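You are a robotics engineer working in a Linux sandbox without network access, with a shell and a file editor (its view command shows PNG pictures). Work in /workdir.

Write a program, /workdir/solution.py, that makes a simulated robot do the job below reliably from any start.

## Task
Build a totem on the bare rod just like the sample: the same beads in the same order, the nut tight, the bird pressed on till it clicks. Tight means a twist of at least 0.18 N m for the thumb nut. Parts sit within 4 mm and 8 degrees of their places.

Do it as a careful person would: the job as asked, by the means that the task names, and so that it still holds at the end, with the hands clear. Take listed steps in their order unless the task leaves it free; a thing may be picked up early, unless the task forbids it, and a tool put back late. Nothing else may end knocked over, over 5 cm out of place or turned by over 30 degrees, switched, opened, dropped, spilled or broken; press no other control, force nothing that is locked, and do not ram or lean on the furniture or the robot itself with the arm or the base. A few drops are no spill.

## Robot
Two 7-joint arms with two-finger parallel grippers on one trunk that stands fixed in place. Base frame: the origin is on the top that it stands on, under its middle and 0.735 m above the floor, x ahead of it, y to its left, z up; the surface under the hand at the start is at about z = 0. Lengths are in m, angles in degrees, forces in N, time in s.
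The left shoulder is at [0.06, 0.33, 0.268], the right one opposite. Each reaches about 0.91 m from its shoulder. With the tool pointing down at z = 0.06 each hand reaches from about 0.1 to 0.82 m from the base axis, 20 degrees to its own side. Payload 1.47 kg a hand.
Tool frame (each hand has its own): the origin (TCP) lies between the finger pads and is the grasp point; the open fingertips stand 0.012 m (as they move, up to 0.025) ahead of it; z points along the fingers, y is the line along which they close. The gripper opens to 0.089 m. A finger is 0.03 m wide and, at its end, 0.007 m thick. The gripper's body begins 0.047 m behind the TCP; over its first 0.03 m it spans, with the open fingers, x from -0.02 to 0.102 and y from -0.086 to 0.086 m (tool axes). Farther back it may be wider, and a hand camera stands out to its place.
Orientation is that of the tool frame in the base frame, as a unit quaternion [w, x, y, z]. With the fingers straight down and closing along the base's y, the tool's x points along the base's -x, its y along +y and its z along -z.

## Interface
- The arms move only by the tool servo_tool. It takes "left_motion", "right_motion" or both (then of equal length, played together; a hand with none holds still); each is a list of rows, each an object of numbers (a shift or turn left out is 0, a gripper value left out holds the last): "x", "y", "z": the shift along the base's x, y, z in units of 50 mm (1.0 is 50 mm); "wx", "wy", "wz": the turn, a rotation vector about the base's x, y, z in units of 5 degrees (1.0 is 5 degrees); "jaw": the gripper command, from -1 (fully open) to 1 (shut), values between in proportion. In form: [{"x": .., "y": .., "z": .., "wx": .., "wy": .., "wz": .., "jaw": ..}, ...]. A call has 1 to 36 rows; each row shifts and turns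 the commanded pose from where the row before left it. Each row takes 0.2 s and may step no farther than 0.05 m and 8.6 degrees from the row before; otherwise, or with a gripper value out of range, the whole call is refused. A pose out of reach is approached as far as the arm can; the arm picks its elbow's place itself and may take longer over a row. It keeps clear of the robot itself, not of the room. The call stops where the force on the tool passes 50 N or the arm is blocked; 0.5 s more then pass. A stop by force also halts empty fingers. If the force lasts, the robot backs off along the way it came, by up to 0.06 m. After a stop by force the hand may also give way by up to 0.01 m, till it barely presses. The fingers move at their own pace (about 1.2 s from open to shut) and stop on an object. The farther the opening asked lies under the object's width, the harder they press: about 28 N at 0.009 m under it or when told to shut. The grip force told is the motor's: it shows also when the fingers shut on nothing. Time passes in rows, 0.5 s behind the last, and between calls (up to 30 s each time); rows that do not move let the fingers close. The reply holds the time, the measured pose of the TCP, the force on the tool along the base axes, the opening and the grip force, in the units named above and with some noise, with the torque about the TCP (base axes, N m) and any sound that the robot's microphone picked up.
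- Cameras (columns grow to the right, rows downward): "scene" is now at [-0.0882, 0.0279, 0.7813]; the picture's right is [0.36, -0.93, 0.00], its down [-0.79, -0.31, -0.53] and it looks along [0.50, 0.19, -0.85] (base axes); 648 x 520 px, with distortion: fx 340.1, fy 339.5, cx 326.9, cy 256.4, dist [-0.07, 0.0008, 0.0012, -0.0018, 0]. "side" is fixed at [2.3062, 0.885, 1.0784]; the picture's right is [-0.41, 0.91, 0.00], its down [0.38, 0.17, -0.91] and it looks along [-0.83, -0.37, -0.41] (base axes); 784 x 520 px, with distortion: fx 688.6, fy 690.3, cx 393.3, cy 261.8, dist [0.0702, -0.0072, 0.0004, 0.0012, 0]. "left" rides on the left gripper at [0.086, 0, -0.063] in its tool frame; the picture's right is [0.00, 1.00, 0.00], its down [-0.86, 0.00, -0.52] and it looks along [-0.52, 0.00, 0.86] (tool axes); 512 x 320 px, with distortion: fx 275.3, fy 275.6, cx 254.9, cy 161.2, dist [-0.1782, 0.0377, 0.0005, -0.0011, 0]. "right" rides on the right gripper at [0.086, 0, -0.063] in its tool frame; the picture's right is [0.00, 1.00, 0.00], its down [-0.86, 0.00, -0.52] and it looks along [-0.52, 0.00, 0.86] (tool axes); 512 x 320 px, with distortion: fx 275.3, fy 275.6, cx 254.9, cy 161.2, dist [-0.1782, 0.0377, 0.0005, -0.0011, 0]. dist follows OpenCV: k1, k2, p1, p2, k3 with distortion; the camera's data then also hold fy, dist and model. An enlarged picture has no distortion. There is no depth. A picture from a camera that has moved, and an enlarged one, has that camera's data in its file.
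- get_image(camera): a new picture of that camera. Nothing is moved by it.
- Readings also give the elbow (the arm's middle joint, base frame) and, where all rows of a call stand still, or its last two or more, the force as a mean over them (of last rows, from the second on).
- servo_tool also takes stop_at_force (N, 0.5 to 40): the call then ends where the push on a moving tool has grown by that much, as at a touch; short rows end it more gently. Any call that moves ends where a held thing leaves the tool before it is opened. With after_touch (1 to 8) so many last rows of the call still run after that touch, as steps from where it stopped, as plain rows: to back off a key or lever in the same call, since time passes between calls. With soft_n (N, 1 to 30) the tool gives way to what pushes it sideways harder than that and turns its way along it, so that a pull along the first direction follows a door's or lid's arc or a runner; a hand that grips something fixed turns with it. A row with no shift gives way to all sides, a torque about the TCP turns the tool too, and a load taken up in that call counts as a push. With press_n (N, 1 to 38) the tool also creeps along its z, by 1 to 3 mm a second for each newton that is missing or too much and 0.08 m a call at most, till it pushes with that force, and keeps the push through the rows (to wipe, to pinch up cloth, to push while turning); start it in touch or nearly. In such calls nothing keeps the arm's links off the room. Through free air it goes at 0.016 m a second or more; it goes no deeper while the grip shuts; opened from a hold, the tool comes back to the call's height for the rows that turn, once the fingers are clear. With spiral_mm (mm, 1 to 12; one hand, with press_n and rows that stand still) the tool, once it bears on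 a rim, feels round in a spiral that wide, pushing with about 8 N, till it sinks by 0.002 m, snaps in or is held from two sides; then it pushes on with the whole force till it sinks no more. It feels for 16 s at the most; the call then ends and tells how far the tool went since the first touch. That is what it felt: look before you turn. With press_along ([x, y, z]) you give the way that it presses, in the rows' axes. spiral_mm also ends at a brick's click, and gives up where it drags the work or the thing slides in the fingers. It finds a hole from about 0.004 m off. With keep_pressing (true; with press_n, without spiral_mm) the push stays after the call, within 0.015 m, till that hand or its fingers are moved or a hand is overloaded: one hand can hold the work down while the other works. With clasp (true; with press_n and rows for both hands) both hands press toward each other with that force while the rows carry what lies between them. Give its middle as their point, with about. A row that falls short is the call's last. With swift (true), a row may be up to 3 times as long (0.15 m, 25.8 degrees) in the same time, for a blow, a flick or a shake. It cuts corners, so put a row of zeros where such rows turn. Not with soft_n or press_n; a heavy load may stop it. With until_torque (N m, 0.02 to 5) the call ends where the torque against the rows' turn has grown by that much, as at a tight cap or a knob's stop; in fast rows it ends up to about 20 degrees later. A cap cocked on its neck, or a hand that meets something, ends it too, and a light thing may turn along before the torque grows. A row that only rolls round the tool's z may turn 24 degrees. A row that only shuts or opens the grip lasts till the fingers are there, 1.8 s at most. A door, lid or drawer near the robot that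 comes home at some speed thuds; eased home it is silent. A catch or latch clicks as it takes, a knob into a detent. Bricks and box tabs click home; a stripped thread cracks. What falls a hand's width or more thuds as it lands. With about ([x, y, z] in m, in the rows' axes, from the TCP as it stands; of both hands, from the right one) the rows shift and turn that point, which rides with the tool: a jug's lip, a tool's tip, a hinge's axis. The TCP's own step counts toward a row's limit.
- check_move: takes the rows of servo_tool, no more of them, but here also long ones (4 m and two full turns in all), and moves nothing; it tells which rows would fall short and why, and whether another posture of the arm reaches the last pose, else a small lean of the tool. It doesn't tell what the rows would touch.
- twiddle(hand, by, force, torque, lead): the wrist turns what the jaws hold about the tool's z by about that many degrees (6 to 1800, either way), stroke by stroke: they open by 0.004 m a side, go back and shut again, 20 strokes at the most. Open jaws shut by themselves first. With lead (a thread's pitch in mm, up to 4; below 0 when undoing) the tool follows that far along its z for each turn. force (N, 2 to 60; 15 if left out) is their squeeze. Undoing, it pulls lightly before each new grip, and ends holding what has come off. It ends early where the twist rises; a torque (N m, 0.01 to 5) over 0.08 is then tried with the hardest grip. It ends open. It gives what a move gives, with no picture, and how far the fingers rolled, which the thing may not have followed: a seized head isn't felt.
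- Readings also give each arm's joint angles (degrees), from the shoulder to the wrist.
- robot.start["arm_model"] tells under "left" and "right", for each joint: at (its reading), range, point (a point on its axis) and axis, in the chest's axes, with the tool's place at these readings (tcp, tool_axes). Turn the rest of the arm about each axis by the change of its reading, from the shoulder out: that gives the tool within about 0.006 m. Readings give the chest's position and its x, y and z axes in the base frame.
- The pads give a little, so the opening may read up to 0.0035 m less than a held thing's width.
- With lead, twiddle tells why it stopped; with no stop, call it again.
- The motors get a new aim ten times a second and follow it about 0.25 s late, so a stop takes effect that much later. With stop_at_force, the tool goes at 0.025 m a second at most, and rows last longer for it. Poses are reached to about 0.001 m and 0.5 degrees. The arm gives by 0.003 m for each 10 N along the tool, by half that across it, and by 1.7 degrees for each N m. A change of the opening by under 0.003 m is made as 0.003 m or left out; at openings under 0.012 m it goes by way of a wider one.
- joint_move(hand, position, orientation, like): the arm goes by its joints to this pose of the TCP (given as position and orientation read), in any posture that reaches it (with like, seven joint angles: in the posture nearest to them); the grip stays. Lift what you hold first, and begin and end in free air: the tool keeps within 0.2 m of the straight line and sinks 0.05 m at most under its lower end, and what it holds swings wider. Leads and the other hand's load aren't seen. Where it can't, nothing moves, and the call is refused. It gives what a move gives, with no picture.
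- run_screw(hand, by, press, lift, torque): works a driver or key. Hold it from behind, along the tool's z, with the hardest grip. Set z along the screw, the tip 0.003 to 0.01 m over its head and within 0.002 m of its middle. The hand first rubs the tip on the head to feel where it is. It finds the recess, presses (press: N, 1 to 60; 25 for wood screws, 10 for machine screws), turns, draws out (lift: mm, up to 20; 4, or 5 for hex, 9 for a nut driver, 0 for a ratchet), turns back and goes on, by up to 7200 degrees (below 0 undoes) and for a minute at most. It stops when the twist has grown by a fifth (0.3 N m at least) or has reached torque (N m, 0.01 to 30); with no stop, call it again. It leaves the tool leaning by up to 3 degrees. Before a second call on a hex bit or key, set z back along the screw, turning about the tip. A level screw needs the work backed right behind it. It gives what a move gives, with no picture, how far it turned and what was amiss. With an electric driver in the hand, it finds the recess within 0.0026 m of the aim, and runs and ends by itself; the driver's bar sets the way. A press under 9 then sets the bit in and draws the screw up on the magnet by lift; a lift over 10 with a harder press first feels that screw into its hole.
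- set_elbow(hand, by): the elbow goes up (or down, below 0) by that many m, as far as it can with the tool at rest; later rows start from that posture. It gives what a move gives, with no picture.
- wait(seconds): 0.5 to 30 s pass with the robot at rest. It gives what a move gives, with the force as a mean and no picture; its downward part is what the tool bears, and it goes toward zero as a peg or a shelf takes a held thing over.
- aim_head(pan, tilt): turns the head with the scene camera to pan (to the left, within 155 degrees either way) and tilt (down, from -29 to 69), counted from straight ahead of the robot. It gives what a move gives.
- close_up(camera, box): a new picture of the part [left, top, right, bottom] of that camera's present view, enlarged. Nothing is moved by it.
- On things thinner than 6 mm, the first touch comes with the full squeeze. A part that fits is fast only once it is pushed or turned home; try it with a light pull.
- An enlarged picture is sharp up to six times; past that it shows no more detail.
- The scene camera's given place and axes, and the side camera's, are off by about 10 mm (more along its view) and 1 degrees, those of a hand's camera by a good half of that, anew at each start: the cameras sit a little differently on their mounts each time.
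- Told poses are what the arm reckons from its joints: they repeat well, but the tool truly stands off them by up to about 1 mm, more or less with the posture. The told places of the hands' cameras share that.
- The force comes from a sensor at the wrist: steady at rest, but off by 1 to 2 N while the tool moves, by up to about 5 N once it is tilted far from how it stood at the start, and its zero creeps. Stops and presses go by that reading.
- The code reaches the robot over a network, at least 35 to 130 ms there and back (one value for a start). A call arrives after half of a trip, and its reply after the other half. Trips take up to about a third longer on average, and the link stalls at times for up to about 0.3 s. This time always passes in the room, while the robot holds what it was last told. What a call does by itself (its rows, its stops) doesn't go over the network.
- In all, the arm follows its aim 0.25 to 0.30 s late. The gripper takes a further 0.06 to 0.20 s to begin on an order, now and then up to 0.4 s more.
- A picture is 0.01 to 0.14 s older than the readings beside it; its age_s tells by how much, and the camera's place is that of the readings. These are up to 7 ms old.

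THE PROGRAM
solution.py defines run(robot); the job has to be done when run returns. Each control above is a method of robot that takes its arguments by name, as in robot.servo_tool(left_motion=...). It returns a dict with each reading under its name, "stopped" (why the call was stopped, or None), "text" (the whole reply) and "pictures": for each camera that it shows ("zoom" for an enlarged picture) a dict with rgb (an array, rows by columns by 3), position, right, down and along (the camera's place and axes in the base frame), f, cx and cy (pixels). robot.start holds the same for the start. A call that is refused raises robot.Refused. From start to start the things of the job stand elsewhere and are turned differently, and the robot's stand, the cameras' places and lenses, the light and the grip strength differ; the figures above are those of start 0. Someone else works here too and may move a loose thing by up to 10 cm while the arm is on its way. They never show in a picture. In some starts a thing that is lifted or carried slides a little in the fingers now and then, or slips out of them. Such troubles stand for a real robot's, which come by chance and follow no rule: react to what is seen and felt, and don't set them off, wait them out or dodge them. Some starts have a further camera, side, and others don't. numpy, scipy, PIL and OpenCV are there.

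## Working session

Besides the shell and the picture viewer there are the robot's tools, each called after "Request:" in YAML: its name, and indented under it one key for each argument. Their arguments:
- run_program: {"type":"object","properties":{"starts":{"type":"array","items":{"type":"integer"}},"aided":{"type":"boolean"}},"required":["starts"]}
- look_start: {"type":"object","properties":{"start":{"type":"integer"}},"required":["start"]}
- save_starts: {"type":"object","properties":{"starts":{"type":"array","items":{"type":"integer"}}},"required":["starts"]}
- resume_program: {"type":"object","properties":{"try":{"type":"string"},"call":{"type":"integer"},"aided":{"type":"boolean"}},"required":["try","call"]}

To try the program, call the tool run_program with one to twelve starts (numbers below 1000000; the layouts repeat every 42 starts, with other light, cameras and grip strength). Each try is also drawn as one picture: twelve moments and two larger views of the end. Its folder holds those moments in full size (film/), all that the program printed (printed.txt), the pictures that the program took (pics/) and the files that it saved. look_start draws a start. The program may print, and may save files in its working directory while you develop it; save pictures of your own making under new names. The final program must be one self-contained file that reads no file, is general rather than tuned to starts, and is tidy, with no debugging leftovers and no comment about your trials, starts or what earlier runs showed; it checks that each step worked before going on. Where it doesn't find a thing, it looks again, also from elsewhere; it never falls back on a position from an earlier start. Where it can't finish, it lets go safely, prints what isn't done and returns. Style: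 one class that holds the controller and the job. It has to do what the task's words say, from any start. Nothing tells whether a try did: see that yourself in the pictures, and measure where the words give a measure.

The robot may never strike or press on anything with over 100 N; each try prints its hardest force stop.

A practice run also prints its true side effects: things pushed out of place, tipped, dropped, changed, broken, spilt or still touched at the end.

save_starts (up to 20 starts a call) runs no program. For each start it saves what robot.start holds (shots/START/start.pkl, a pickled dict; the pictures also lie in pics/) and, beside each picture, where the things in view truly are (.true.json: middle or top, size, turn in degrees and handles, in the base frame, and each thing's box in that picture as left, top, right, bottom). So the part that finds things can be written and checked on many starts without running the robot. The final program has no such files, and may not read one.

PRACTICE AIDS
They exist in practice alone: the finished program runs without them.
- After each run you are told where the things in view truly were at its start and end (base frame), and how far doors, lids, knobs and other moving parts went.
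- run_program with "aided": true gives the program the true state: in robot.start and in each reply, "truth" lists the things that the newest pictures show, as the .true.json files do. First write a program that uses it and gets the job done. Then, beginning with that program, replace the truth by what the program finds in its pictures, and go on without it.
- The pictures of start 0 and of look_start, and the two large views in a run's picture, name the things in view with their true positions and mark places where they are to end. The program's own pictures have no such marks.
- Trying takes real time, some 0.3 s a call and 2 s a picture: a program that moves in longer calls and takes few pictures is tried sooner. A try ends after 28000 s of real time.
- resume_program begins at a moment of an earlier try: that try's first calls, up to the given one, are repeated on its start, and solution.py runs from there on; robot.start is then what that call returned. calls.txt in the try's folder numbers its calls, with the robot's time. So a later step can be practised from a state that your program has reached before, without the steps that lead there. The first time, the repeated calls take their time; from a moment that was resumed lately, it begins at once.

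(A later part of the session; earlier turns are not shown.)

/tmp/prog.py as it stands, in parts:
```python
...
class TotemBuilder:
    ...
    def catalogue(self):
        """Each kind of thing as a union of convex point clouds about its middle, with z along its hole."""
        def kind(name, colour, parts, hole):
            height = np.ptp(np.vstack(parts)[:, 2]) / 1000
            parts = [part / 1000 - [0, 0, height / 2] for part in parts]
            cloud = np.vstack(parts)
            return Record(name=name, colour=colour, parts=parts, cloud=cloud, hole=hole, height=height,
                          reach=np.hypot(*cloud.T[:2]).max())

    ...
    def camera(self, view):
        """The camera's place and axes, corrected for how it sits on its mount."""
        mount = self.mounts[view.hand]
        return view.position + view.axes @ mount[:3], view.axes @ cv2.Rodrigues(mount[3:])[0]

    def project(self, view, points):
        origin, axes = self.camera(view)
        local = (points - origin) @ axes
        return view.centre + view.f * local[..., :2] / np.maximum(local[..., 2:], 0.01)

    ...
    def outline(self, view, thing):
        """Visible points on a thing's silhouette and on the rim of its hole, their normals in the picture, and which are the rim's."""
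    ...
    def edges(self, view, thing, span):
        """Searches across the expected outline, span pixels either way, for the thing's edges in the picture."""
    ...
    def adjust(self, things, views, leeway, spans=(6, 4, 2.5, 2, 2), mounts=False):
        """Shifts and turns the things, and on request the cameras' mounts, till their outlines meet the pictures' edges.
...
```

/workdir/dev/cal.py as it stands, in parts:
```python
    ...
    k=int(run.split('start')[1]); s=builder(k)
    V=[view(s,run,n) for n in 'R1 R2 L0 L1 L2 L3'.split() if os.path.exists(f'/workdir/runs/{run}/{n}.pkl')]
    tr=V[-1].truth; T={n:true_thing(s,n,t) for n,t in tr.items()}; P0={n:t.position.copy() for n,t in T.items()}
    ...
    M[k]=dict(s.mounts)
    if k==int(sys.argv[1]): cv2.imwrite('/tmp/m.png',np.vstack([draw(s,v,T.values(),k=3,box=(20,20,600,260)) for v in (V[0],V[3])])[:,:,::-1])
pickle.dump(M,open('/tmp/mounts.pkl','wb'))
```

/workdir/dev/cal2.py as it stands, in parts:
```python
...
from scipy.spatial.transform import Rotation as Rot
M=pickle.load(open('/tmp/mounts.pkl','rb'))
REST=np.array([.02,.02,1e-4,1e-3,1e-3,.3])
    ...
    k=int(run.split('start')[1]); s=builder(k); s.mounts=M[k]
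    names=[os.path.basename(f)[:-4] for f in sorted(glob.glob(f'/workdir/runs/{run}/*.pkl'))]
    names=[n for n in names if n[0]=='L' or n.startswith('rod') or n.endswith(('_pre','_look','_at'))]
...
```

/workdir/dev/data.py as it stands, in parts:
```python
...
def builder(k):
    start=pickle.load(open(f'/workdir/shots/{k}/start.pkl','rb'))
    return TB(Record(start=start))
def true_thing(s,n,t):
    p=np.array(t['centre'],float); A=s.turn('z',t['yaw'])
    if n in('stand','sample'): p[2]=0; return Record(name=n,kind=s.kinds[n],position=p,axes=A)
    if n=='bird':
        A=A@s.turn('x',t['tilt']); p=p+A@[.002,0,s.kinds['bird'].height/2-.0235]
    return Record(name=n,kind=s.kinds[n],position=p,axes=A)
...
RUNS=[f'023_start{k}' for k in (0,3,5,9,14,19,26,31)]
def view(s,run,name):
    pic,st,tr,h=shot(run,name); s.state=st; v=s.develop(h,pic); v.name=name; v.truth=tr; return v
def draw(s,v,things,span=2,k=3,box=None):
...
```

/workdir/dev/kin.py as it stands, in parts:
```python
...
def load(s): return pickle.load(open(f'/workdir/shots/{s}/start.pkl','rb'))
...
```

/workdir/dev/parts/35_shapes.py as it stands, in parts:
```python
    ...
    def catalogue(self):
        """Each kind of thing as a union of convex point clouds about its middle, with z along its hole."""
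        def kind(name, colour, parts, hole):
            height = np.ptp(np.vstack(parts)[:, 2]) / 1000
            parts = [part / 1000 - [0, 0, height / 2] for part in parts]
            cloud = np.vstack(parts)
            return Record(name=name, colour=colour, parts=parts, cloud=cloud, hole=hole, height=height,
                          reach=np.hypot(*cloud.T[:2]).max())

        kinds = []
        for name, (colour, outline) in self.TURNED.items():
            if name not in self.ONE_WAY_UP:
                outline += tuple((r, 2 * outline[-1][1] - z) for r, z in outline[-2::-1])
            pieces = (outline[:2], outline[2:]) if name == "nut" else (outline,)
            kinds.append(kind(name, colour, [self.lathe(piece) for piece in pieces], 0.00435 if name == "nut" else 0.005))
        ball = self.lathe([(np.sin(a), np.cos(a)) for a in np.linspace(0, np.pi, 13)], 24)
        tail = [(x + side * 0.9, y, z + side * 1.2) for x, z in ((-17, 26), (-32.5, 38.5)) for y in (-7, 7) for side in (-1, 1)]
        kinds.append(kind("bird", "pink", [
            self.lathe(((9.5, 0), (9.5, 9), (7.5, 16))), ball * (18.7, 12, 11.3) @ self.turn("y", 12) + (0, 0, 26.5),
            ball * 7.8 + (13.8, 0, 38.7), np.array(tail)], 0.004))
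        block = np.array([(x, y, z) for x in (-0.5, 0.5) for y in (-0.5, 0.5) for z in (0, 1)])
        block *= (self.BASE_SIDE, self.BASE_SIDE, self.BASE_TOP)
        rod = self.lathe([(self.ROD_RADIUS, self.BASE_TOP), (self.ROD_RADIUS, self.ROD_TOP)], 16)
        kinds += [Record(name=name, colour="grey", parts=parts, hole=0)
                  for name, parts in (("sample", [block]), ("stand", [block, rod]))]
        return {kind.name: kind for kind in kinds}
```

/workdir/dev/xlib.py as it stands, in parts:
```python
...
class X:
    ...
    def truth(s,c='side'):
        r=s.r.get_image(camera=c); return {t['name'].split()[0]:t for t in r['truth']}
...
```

```bash
cd /workdir/dev && cat > cal3.py <<'E'
from data import *
from scipy.optimize import least_squares
from scipy.spatial.transform import Rotation as Rot
M=pickle.load(open('/tmp/mounts.pkl','rb'))
im=np.full((384*2,614*2,3),255,np.uint8); import collections; B=collections.defaultdict(list); W=collections.defaultdict(list)
for run in RUNS:
    k=int(run.split('start')[1]); s=builder(k); s.mounts=M[k]
    for n in 'L0 L1 L2 L3 rod0 rod1 rod2'.split():
        if not os.path.exists(f'/workdir/runs/{run}/{n}.pkl'): continue
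        v=view(s,run,n); T={m:true_thing(s,m,t) for m,t in v.truth.items() if m!='bird'}
        s.things={m:T[m] for m in('stand','sample')}; D=[]
        for m,t in T.items():
            p0=t.position.copy(); P,N,rim=s.outline(v,t)
            if m in s.things or len(P)<20 or np.abs(N[~rim].mean(0)).max()>.15: continue
            s.adjust([t],[v],np.array([.01,.01,1e-4,1e-3,1e-3,.02]),spans=(8,4,2,2))
            e=s.edges(v,t,2)
            if e is None: continue
            B[m].append((np.mean(e.offset[~e.rim]),np.mean(e.offset[e.rim]),k))
            D.append((m,p0,s.project(v,t.position)))
        if len(D)<7: continue
        L=np.array([(d[1]-v.position)@v.axes for d in D]); U=np.array([d[2] for d in D])
        def f(x):
            l=(L-x[:3])@Rot.from_rotvec(x[3:6]).as_matrix(); return (U-(l[:,:2]/l[:,2:]*v.f+v.centre)).ravel()
        r=least_squares(f,np.zeros(6),x_scale=.01); R=r.fun.reshape(-1,2)
        print(k,n,len(D),'rms %.2f'%R.std(),(r.x[:3]*1000).round(1),np.degrees(r.x[3:]).round(2))
        for u,d,dd in zip(U,R,D):
            cv2.arrowedLine(im,tuple((u*2).astype(int).tolist()),tuple((u*2+d*40).astype(int).tolist()),(0,0,0),1,cv2.LINE_AA)
            if k in(3,): W[dd[0]].append((v.axes@np.r_[d,0])[:2]*np.linalg.norm(dd[1]-v.position)/v.f*1000)
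for m,b in B.items(): b=np.array(b); print(m,'outline %.2f hole %.2f'%tuple(np.nanmean(b[:,:2],0)),[round(float(b[b[:,2]==k,0].mean()),2) for k in np.unique(b[:,2])])
for m,w in W.items(): print(m,np.round(w,1).tolist())
cv2.imwrite('/tmp/m.png',im)
E
python3 cal3.py 2>/dev/null
```

```text
0 L1 8 rms 0.25 [ 8.6 -1.5  8.2] [-1.5  -0.12 -0.64]
0 rod2 8 rms 0.33 [ 5.5 -0.5 10.2] [-1.41  0.24 -0.74]
3 L0 9 rms 0.35 [-0.  -1.2 -4.3] [ 0.28  0.16 -0.14]
3 L1 9 rms 0.24 [-3.5 -4.2 -3.5] [0.16 0.53 0.03]
3 L2 10 rms 0.31 [ 1.  -3.1 -4.9] [ 0.1   0.25 -0.11]
3 L3 7 rms 0.35 [-7.2  3.4  1.5] [ 0.8   1.17 -0.07]
3 rod1 8 rms 0.29 [ 2.4 -4.5 -3.2] [-0.13 -0.03  0.06]
3 rod2 9 rms 0.36 [ 2.1 -1.6 -3.2] [ 0.31 -0.19 -0.2 ]
5 L0 8 rms 0.31 [ 2.  -4.3 -2.9] [-0.86  0.24 -0.37]
5 L1 7 rms 0.19 [ 7.2 -0.1 -3.2] [-0.59 -0.09 -0.43]
5 L2 8 rms 0.19 [ 4.4 -4.  -3. ] [-1.1  -0.04 -0.29]
5 L3 7 rms 0.40 [ 3.5 -1.3 -3.7] [-0.71 -0.12 -0.38]
5 rod1 7 rms 0.26 [ 5.1 -3.  -4.1] [-0.91 -0.28 -0.45]
5 rod2 7 rms 0.32 [ 5.1 -2.4 -4.1] [-0.65  0.   -0.43]
9 L0 9 rms 0.31 [ 0.8 -0.1 -6.8] [-0.57  0.38  0.09]
9 L1 9 rms 0.18 [ 1.7  7.7 -4.3] [-0.    0.31 -0.03]
9 L2 8 rms 0.33 [ 1.1 12.1 -6.3] [ 0.56  0.08 -0.07]
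9 rod0 7 rms 0.29 [-0.   6.  -5.4] [-0.13  0.29  0.08]
9 rod2 7 rms 0.36 [ 5.2 -1.5 -7.4] [-0.94 -0.12 -0.16]
14 L1 8 rms 0.31 [3.4 0.1 1.1] [-0.14 -0.38 -0.61]
14 L2 10 rms 0.21 [ 3.2 -3.3  1.2] [-0.26 -0.23 -0.46]
14 L3 7 rms 0.29 [ 4.8  2.  -0.8] [ 0.2  -0.39 -0.57]
14 rod0 7 rms 0.19 [-0.8 -2.9 -0.9] [-0.31  0.19 -0.44]
19 L0 8 rms 0.39 [ 8.  -3.3  6.3] [-0.14 -0.06 -0.14]
19 L2 8 rms 0.23 [5.2 3.2 8.2] [0.42 0.39 0.01]
26 L0 8 rms 0.45 [-1.7 -5.9 13. ] [-0.24  0.34 -0.03]
26 L1 7 rms 0.26 [ 2.3 -3.3 14.1] [-0.14  0.15 -0.08]
26 L2 8 rms 0.19 [ 0.8 -2.7 13.4] [-0.13  0.07  0.05]
26 rod0 7 rms 0.21 [ 7.8 -1.3 12.7] [-0.01 -0.57 -0.21]
31 L1 8 rms 0.22 [ -0.    1.8 -14.2] [-0.16  0.04 -0.25]
31 L2 7 rms 0.21 [ -0.9   6.2 -12.9] [ 0.52  0.2  -0.21]
31 rod2 7 rms 0.36 [  2.7  -5.6 -14.8] [-1.07 -0.21 -0.18]
ball outline 0.01 hole -0.54 [0.01, 0.1, 0.05, -0.04, -0.16, 0.12, -0.02, 0.16]
saucer outline 0.26 hole -0.51 [0.23, 0.22, 0.27, 0.28, -0.04, 0.39, 0.4, 0.41]
melon outline -0.02 hole -0.53 [-0.04, 0.02, -0.05, 0.03, 0.01, 0.1, -0.1, -0.14]
diamond outline 0.22 hole -0.46 [0.31, 0.19, 0.09, 0.3, 0.13, 0.32, 0.26, 0.13]
bell outline 0.09 hole -0.51 [0.08, 0.16, -0.06, 0.18, 0.1, 0.18, -0.06, 0.1]
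berry outline 0.13 hole -0.51 [0.11, 0.04, 0.11, 0.09, 0.1, 0.26, 0.28, 0.09]
barrel outline -0.14 hole -0.55 [-0.32, -0.11, -0.07, -0.16, -0.18, -0.0, -0.13, -0.18]
cone outline 0.20 hole -0.59 [0.11, 0.25, 0.26, 0.22, 0.09, 0.27, 0.29, 0.11]
drum outline -0.02 hole -0.51 [-0.03, -0.01, -0.23, 0.01, -0.02, 0.21, 0.05, -0.07]
nut outline -0.19 hole -0.51 [-0.34, 0.05, -0.01, 0.11, -0.85, -0.59, -1.05]
ball [[0.6, -1.0], [0.8, 0.1], [-0.2, -1.0], [-0.1, -0.5], [0.3, -0.7]]
saucer [[0.1, -0.6], [-0.7, -0.1], [-1.0, -0.4], [-0.7, -1.1], [-0.4, -0.8], [-0.3, -0.8]]
melon [[0.5, -0.2], [0.2, 0.4], [-0.4, -0.0], [0.3, -0.4], [-0.2, -0.2], [-0.0, -0.3]]
drum [[0.0, 0.3], [-0.0, 0.4], [-0.4, 0.4], [-0.5, 0.9], [-0.1, 0.1], [0.3, 0.4]]
diamond [[0.4, 0.2], [1.1, 0.3], [1.0, -0.3], [0.2, 0.3], [0.3, 0.2]]
bell [[0.1, 0.1], [0.2, 0.4], [-0.3, 0.1], [-0.2, -0.3]]
nut [[0.2, -0.0], [0.3, 0.2], [-0.3, 0.7], [0.3, 0.2], [0.1, 0.3]]
cone [[-1.5, 1.7], [-0.6, -0.6], [1.5, 0.8], [0.3, 1.6], [0.7, 1.1], [-0.2, 1.7]]
barrel [[-0.5, -0.5], [0.0, -0.3], [-0.3, -0.1], [-0.7, -1.1], [-0.2, -0.1], [-0.3, -0.7]]
berry [[-0.1, -0.4], [0.4, -0.5], [0.2, 0.3]]
```

View /tmp/m.png

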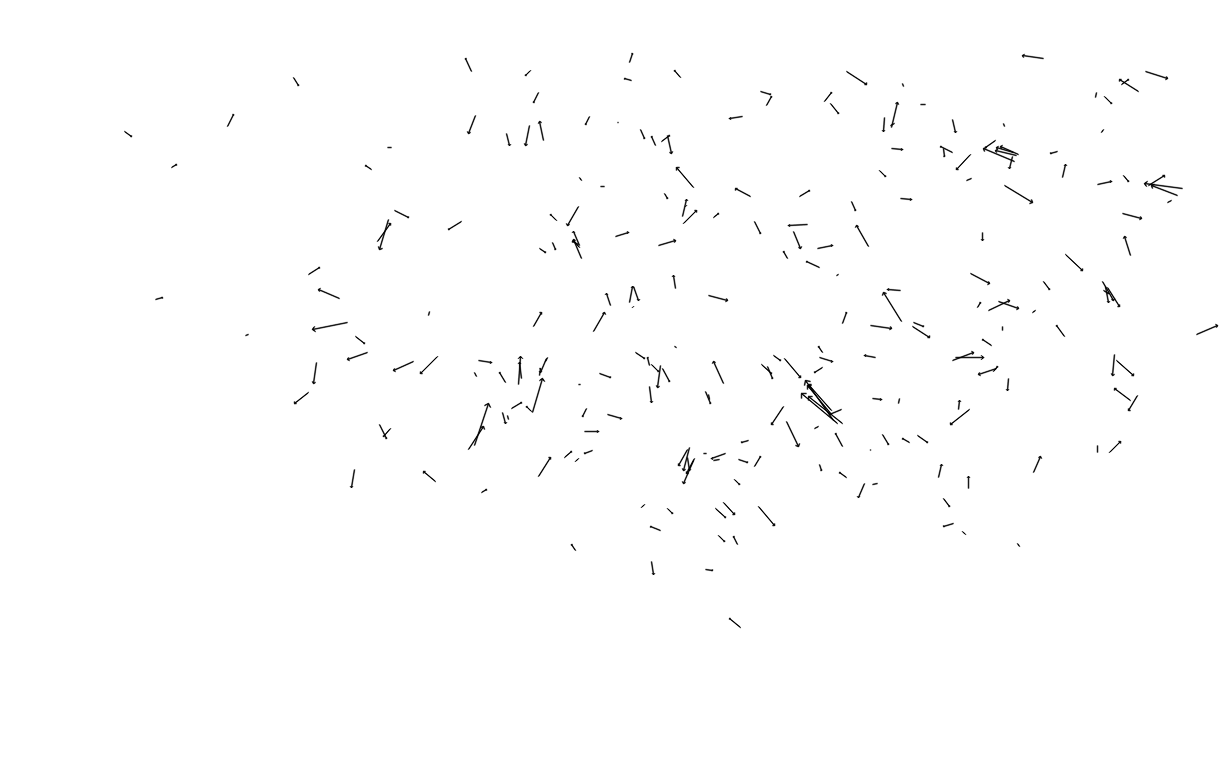

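```bash
cd /workdir/dev && cat > cal4.py <<'E'
from data import *
from scipy.optimize import least_squares
from scipy.spatial.transform import Rotation as Rot
M=pickle.load(open('/tmp/mounts.pkl','rb')); C=pickle.load(open('/tmp/cal2.pkl','rb')); OUT={}
for run in RUNS:
    k=int(run.split('start')[1]); s=builder(k); s.mounts=dict(M[k]); s.mounts['left']=C[k,1][:6]
    names=[os.path.basename(f)[:-4] for f in sorted(glob.glob(f'/workdir/runs/{run}/*.pkl'))]
    names=[n for n in names if n[0] in 'LR' or n.startswith('rod') or n.endswith(('_pre','_look','_at','_on'))]
    D={'left':[],'right':[]}
    for n in names:
        v=view(s,run,n); T={m:true_thing(s,m,t) for m,t in v.truth.items() if m!='bird' and (m in('stand','sample') or t['centre'][2]<.03 and t['tilt']<1)}
        s.things={m:T[m] for m in('stand','sample')}
        for m,t in T.items():
            p0=t.position.copy(); P,N,rim=s.outline(v,t)
            if m in s.things or len(P)<20 or np.abs(N[~rim].mean(0)).max()>.2 or m=='cone': continue
            s.adjust([t],[v],np.array([.01,.01,.003,1e-3,1e-3,.02]),spans=(10,6,4,2,2))
            e=s.edges(v,t,2)
            if e is None or np.linalg.norm(t.position-p0)>.015 or np.mean((np.abs(e.offset)<1)&(e.weight>.5))<.7: continue
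            D[v.hand].append(((p0-v.position)@v.axes,(s.project(v,t.position)-v.centre)/v.f,n))
    OUT[k]={}
    for h in D:
        L=np.array([d[0] for d in D[h]]); U=np.array([d[1] for d in D[h]])
        def f(x):
            l=(L-x[:3])@Rot.from_rotvec(x[3:6]).as_matrix(); return ((U*l[:,2:]-l[:,:2])*1000/(1+l[:,2:])).ravel()
        r=least_squares(f,np.zeros(6),x_scale=.01,loss='soft_l1',f_scale=.7); OUT[k][h]=r.x
        far=np.repeat(L[:,2]>.25,2)
        print(k,h,len(L),(r.x[:3]*1000).round(1),np.degrees(r.x[3:]).round(2),'mad mm far %.2f near %.2f'%(np.median(np.abs(r.fun[far]))*1.45,np.median(np.abs(r.fun[~far]))*1.15 if h=='left' else 0))
pickle.dump(OUT,open('/workdir/dev/mounts.pkl','wb'))
E
python3 cal4.py 2>/dev/null
```

```text
0 left 59 [ 5.4  5.5 11.1] [-0.71  0.22 -0.42] mad mm far 0.55 near 0.36
0 right 17 [ -1.6  -2.9 -13.5] [0.07 0.14 0.41] mad mm far 0.32 near 0.00
3 left 96 [-0.6 -1.5 -5.1] [ 0.29  0.29 -0.08] mad mm far 0.69 near 0.29
3 right 15 [-4.8 -0.1 -1.5] [-0.65  0.51 -0.72] mad mm far 0.48 near 0.00
5 left 39 [ 5.3 -3.3 -3.5] [-0.91 -0.14 -0.33] mad mm far 0.87 near 0.26
5 right 15 [-0.2 -3.6  5.5] [-0.02  0.02 -0.13] mad mm far 0.27 near 0.00
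9 left 91 [ 0.7  6.5 -5.7] [0.1  0.26 0.06] mad mm far 0.78 near 0.41
9 right 16 [ 0.3 -0.7  3.8] [-0.41  0.08 -0.74] mad mm far 0.25 near 0.00
14 left 51 [4.8 0.1 0.7] [ 0.01 -0.42 -0.48] mad mm far 0.82 near 0.20
14 right 14 [-1.9 -4.4  2.7] [ 0.16 -0.37  0.01] mad mm far 0.26 near 0.00
19 left 69 [7.2 1.5 8.1] [ 0.35  0.18 -0.  ] mad mm far 0.73 near 0.51
19 right 16 [-4.5 -4.  -2.5] [-0.06  0.05 -0.06] mad mm far 0.39 near 0.00
26 left 59 [ 3.  -2.9 11.5] [-0.09 -0.19 -0.12] mad mm far 1.11 near 0.28
26 right 16 [-2.9  1.6  8. ] [-0.67  0.45 -0.45] mad mm far 0.49 near 0.00
31 left 84 [  0.6  -0.3 -15.2] [-0.32 -0.01 -0.21] mad mm far 0.33 near 0.44
31 right 17 [10.8 -7.4 -4.7] [-0.04  0.31  0.05] mad mm far 0.42 near 0.00
```

```bash
cd /workdir/dev && cat > shp.py <<'E'
from data import *
import collections
M=pickle.load(open('mounts.pkl','rb'))
inst=collections.defaultdict(list); S={}
for run in RUNS:
    k=int(run.split('start')[1]); s=S[k]=builder(k); s.mounts=M[k]
    for f in sorted(glob.glob(f'/workdir/runs/{run}/*.pkl')):
        n=os.path.basename(f)[:-4]
        if not n.endswith(('_pre','_look','_at')): continue
        v=view(s,run,n)
        for m,t in v.truth.items():
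            if m in('stand','sample','bird') or t['centre'][2]>.03 or t['tilt']>1: continue
            T=true_thing(s,m,t); T.position[2]=T.kind.height/2; P,N,rim=s.outline(v,T)
            if len(P)<50 or np.abs(N[~rim].mean(0)).max()>.25 or np.linalg.norm(T.position-v.position)>.26: continue
            inst[m].append((k,v,t))
for m,I in inst.items():
    col,out=TB.TURNED[m]; out=np.array(out,float); hole=5 if m!='nut' else 4.35; sym=m not in TB.ONE_WAY_UP; H=out[-1,1]*(1+sym)
    for it in range(3):
        TB.TURNED[m]=(col,tuple(map(tuple,out))); A=[];b=[];E=[];per=collections.defaultdict(list)
        kinds=s.catalogue(); kinds[m].hole=hole/1000
        nk=len(out)+2; Hs=np.diag([1.]*nk)*3; g=np.zeros(nk)
        for k,v,t in I:
            s=S[k]; s.kinds=kinds; T=true_thing(s,m,t); T.position[2]=H/2000; p0=T.position.copy()
            s.adjust([T],[v],np.array([.01,.01,.0001,1e-3,1e-3,.02]),spans=(6,3,2)); e=s.edges(v,T,2)
            if np.mean((np.abs(e.offset)<1.5)&(e.weight>.5))<.6: continue
            o,ax=s.camera(v); l=(e.points-o)@ax; pull=(np.c_[e.normals,-(e.normals*l[:,:2]).sum(1)/l[:,2]]*v.f/l[:,2:])@ax.T/1000
            q=(e.points-T.position)*1000; rad=np.c_[q[:,:2]/np.hypot(*q.T[:2])[:,None],0*q[:,0]]; z=q[:,2]+H/2
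            if sym: z=np.minimum(z,H-z)
            zz=out[:,1]+np.arange(len(out))*1e-3
            Wt=np.array([np.interp(z,zz,np.eye(len(out))[j]) for j in range(len(out))]).T*~e.rim[:,None]
            J=np.c_[np.c_[Wt,e.rim]*(pull*rad).sum(1)[:,None],e.rim*pull[:,2],pull]
            w=e.weight/(1+e.offset**2)**2; N_=(J.T*w)@J; r=(J.T*w)@e.offset; N_[nk:,nk:]+=np.diag([0,0,30.])
            K=N_[:nk,nk:]@np.linalg.inv(N_[nk:,nk:]); Hs+=N_[:nk,:nk]-K@N_[nk:,:nk]; g+=r[:nk]-K@r[nk:]; E.append((T.position-p0)*1000); per[k].append(np.median(e.offset[~e.rim]))
        d=np.linalg.solve(Hs,g); out[:,0]+=d[:-2]; hole+=d[-2]
    print(m,len(E),out.round(1).tolist(),'hole %.2f dz %.2f'%(hole,d[-1]),'sd',np.std(E,0)[:2].round(2),[round(float(np.mean(p)),2) for p in per.values()])
E
python3 shp.py 2>&1 | tail -20
```

```text
ball 13 [[11.9, 0.0], [16.1, 3.0], [19.2, 7.0], [21.6, 11.5], [22.8, 16.0], [23.2, 20.0]] hole 4.83 dz -0.07 sd [0.58 0.59] [0.29, -0.08, 0.82, 0.55, 0.63, 0.09, -0.22, 0.24]
barrel 10 [[12.9, 0.0], [17.4, 12.0], [18.2, 23.0]] hole 4.75 dz 0.00 sd [0.87 0.87] [0.23, 0.1, 0.08, 0.12, -0.08]
cone 10 [[20.0, 0.0], [23.4, 2.0], [23.8, 6.0], [11.4, 31.0]] hole 4.70 dz 0.52 sd [1.08 0.67] [0.06, 0.36, -0.03, 0.08, 0.07, 0.07]
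bell 16 [[23.0, 0.0], [24.5, 1.5], [24.9, 7.0], [23.7, 16.0], [21.2, 24.0], [17.0, 31.0], [12.3, 34.0]] hole 4.77 dz 0.10 sd [0.57 0.84] [-0.17, 0.17, -0.09, -0.41, 0.5, 0.26]
berry 17 [[11.8, 0.0], [14.2, 3.0], [16.8, 7.5], [17.7, 13.5]] hole 4.74 dz 0.19 sd [0.62 0.47] [0.52, 0.74, 0.34, 0.26, 0.06, 0.57, 0.45]
diamond 12 [[13.3, 0.0], [23.2, 10.0], [25.3, 13.0], [25.3, 15.0]] hole 4.72 dz 0.23 sd [0.55 0.86] [0.0, 0.15, 0.2, 0.14, 0.08, 0.33]
drum 13 [[16.8, 0.0], [19.2, 0.8], [20.2, 3.0], [20.4, 15.0]] hole 4.77 dz 0.04 sd [0.51 0.61] [-0.05, 0.23, -0.08, -0.11, 0.03, 0.05]
melon 15 [[14.1, 0.0], [19.5, 4.0], [21.9, 10.0], [22.6, 18.0]] hole 4.78 dz 0.13 sd [0.51 0.45] [-0.07, 0.18, -0.1, -0.21, -0.17, 0.15, 0.45]
nut 26 [[9.0, 0.0], [8.4, 4.2], [13.2, 4.2], [14.8, 5.5], [15.0, 12.8], [13.9, 14.0]] hole 4.11 dz -0.06 sd [0.68 0.53] [-0.5, 0.01, -0.14, -0.55, -0.19, -0.02, -0.29]
saucer 15 [[13.0, 0.0], [19.5, 1.6], [25.5, 4.0], [27.9, 7.5], [27.6, 9.0]] hole 4.73 dz 0.25 sd [0.42 0.4 ] [0.28, 0.26, 0.19, 0.28, 0.17, 0.2, 0.38]
```

```bash
cd /workdir/dev && python3 - <<'E'
s=open('parts/15_kinds.py').read()
a=s.index('        "ball"'); b=s.index('    }\n    ONE')
s=s[:a]+'''        "ball": ("teal", ((11.9, 0), (16.1, 3), (19.2, 7), (21.6, 11.5), (22.8, 16), (23.2, 20))),
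        "saucer": ("yellow", ((13, 0), (19.5, 1.6), (25.5, 4), (27.7, 7.5), (27.8, 9))),
        "melon": ("red", ((14.1, 0), (19.5, 4), (21.9, 10), (22.6, 18))),
        "drum": ("grey", ((16.8, 0), (19.2, 0.8), (20.2, 3), (20.3, 15))),
        "diamond": ("blue", ((13.3, 0), (23.2, 10), (25.3, 13), (25.4, 15))),
        "berry": ("orange", ((11.8, 0), (14.2, 3), (16.8, 7.5), (17.7, 13.5))),
        "barrel": ("blue", ((12.9, 0), (17.4, 12), (18.2, 23))),
        "bell": ("green", ((23, 0), (24.6, 1.5), (25, 7), (23.7, 16), (21.2, 24), (17, 31), (12.3, 34))),
        "cone": ("yellow", ((20, 0), (23.4, 2), (23.8, 6), (11.4, 31))),
        "nut": ("yellow", ((8.6, 0), (8.6, 4.2), (13.3, 4.2), (14.9, 5.5), (15, 12.8), (13.9, 14))),
'''+s[b:]
open('parts/15_kinds.py','w').write(s)
s=open('parts/35_shapes.py').read()
s=s.replace('0.00435 if name == "nut" else 0.005','0.0041 if name == "nut" else 0.00475')
open('parts/35_shapes.py','w').write(s)
E
cat > shp2.py <<'E'
from data import *
import collections
M=pickle.load(open('mounts.pkl','rb')); R=collections.defaultdict(list); ims=[]
for run in RUNS:
    k=int(run.split('start')[1]); s=builder(k); s.mounts=M[k]
    for n in 'rod0 rod1 rod2 ball_over'.split():
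        if not os.path.exists(f'/workdir/runs/{run}/{n}.pkl'): continue
        v=view(s,run,n); T=true_thing(s,'stand',v.truth['stand']); p0=T.position.copy()
        s.adjust([T],[v],np.array([.01,.01,.0001,2e-3,2e-3,.05]),spans=(4,3,2)); e=s.edges(v,T,2.5)
        o,ax=s.camera(v); mm=e.offset*((e.points-o)@ax)[:,2]/v.f*1000; z=e.points[:,2]; r=np.hypot(*(e.points-T.position).T[:2])
        R['top']+=list(mm[(r>.02)&(z>.044)]); R['bottom']+=list(mm[(r>.02)&(z<.001)])
        rod=r<.02; R['rod']+=list(mm[rod&(z<.255)]); R['thread']+=list(mm[rod&(z>.26)&(z<.286)]); tip=rod&(z>.287)&(e.normals[:,1]>.7); R['tip']+=list(mm[tip])
        print(k,n,((T.position-p0)*1000).round(1),'tip',mm[tip].round(1))
        if n=='rod0' or n=='ball_over':
            u=s.project(v,T.position+T.axes@[0,0,.278]).astype(int); ims.append(draw(s,v,[T],k=6,box=(u[0]-18,u[1]-30,u[0]+18,u[1]+25)))
for a,b in R.items(): print(a,len(b),np.percentile(b,[25,50,75]).round(2))
while len(ims)%8: ims.append(ims[0]*0)
cv2.imwrite('/tmp/m.png',np.vstack([np.hstack(ims[i:i+8]) for i in range(0,len(ims),8)])[:,:,::-1])
E
python3 shp2.py
```

```text
0 rod0 [-0.1 -2.4 -0. ] tip [-1.1 -1.1 -1.1 -1.1 -1.1  0.9  0.7]
0 rod1 [-0.2  1.6 -0. ] tip [-1.1 -0.4  0.6  0.4  0.5  0.5  0.9 -1.1 -1.1]
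0 rod2 [ 1.2 -0.4 -0. ] tip [-0.6 -0.5 -0.6 -0.7 -0.7 -0.6 -0.7]
0 ball_over [ 0.4 -1.8 -0. ] tip []
3 rod0 [ 0.3  0.7 -0. ] tip [-0.1  0.1  0.3  0.4  0.2  0.  -0.2]
3 rod1 [-2.8 -1.  -0. ] tip [-1.3 -0.4 -0.8  1.2 -0.2 -0.8]
3 rod2 [ 2.4 -1.3 -0. ] tip [-1.3 -1.3 -1.3 -1.3 -1.3 -1.3 -1.3]
3 ball_over [-2.4 -1.7 -0. ] tip [ 1.2 -0.2 -1.1 -1.2  1.5  0.9]
5 rod0 [ 0.4 -0.8 -0. ] tip [-1.1  0.2 -0.   0.2  0.6 -0.4  0.8]
5 rod1 [-1.5 -3.2 -0. ] tip [-1.2 -1.2  0.6 -0.9  0.2 -0.1 -0.7]
5 rod2 [ 0.3 -2.  -0. ] tip [-1.2 -1.2 -1.2 -1.2 -1.2 -1.2 -1.2]
9 rod0 [-0.2  0.3 -0. ] tip [-1.1  0.8 -1.3 -1.3 -1.3 -1.3 -1.3]
9 rod1 [-2.7 -1.8 -0. ] tip [-1.1 -1.2 -1.1 -1.1 -1.  -1.1]
9 rod2 [-1. -2. -0.] tip [-1.3 -1.3 -1.3 -1.3 -1.3 -1.3 -1.3]
9 ball_over [-0.9 -3.1 -0. ] tip [-1.4 -1.5 -1.5 -1.5 -1.4]
14 rod0 [-2.8  0.1 -0. ] tip [-0.3 -0.2 -0.2 -0.2 -0.2 -0.4 -0.5 -0.8]
14 rod1 [-2.5 -1.2  0. ] tip [-1.2 -1.2 -1.2 -1.2 -1.2 -1.2 -1.2 -1.2]
14 rod2 [ 0.2  0.5 -0. ] tip [-0.2 -0.2 -0.  -0.2 -0.2 -0.3 -0.5 -0.6]
14 ball_over [-0.6 -2.5 -0. ] tip [-1.1 -1.4 -1.4 -1.4 -1.4 -1.4 -1.4]
19 rod0 [-1.6 -2.6  0. ] tip [-1.1 -1.  -0.9  0.3 -0.7 -0.9 -1.1  0.1]
19 rod1 [-0.1  1.7 -0. ] tip [ 0.5  0.1  0.9  0.4 -0.7  0.7]
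19 rod2 [ 2.7  0.4 -0. ] tip [-1.1 -1.1 -1.1 -1.1 -0.7 -1.1 -1.1 -1.1]
19 ball_over [-0.3 -0.5 -0. ] tip [-0.3 -0.3  0.   0.2 -0.  -0.3]
26 rod0 [ 1.4 -0.3 -0. ] tip [ 0.2 -0.6  0.1 -1.1 -1.1 -1.1 -1.1 -1.1 -1.1]
26 rod1 [-0.2 -0.9 -0. ] tip [-1.1 -1.1 -1.1 -1.1 -0.7 -0.7 -0.9 -0.9]
26 rod2 [-0.1 -1.7 -0. ] tip [-1.1 -1.1 -1.1 -1.1 -1.1 -1.1 -1.1 -1.1]
26 ball_over [ 0.2 -1.8 -0. ] tip [-1.3 -1.3 -1.3 -1.3 -1.3 -1.3]
31 rod0 [-1.5  2.5 -0. ] tip [-0.2 -0.8 -0.3 -1.3 -0.5 -1.3 -1.3]
31 rod1 [-0.5  0.3 -0. ] tip [-0.4 -0.2 -0.1 -0.1 -0.  -0.3 -0.7]
31 rod2 [-0.8  0.1 -0. ] tip [-0.8 -0.5 -0.5 -0.3 -0.5 -0.7 -0.8]
31 ball_over [-1.3  0.1 -0. ] tip [-0.8 -0.7 -0.7 -0.7 -0.9 -0.9]
top 3454 [-2.64 -1.8  -0.49]
bottom 1107 [-1.1  -0.16  0.06]
rod 1067 [-0.31 -0.15 -0.03]
thread 881 [-0.32 -0.12  0.  ]
tip 212 [-1.2  -0.91 -0.23]
```

View /tmp/m.png

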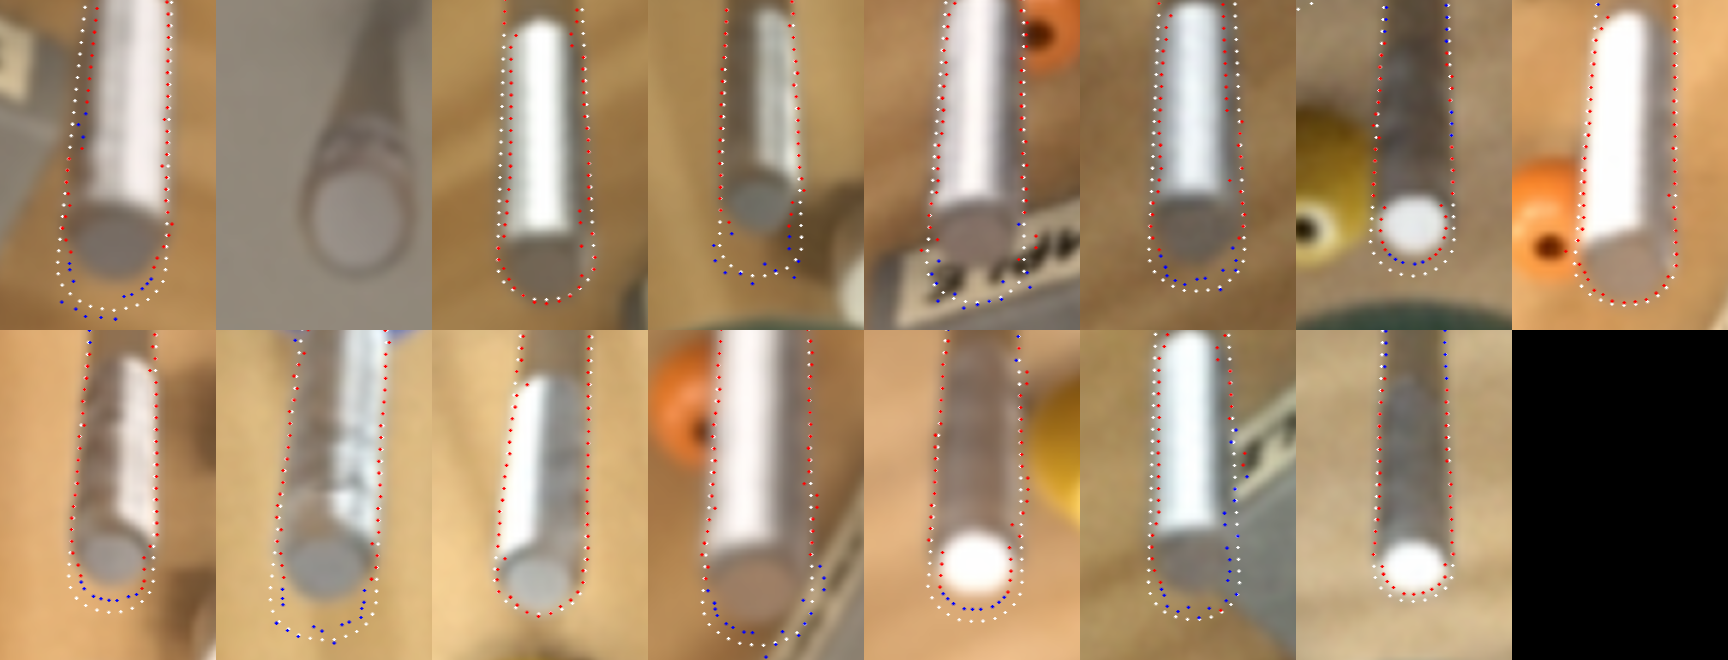

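```bash
cd /workdir/dev && python3 - <<'E'
from data import *
M=pickle.load(open('mounts.pkl','rb')); ims=[]
for k,n,m in ((31,'sample','sample'),(3,'sample','sample'),(19,'sample','sample'),(31,'rod0','stand'),(3,'rod1','stand'),(19,'L1','stand')):
    s=builder(k); s.mounts=M[k]; v=view(s,f'023_start{k}',n); T=true_thing(s,m,v.truth[m]); u=s.project(v,T.position+[0,0,.03]).astype(int); u=np.maximum(u,[75,65])
    im=draw(s,v,[T],k=4,box=(u[0]-75,u[1]-65,u[0]+75,u[1]+65)); ims.append(im)
cv2.imwrite('/tmp/m.png',np.vstack([np.hstack(ims[i:i+3]) for i in (0,3)])[:,:,::-1])
E
```

```text
(no output)
```

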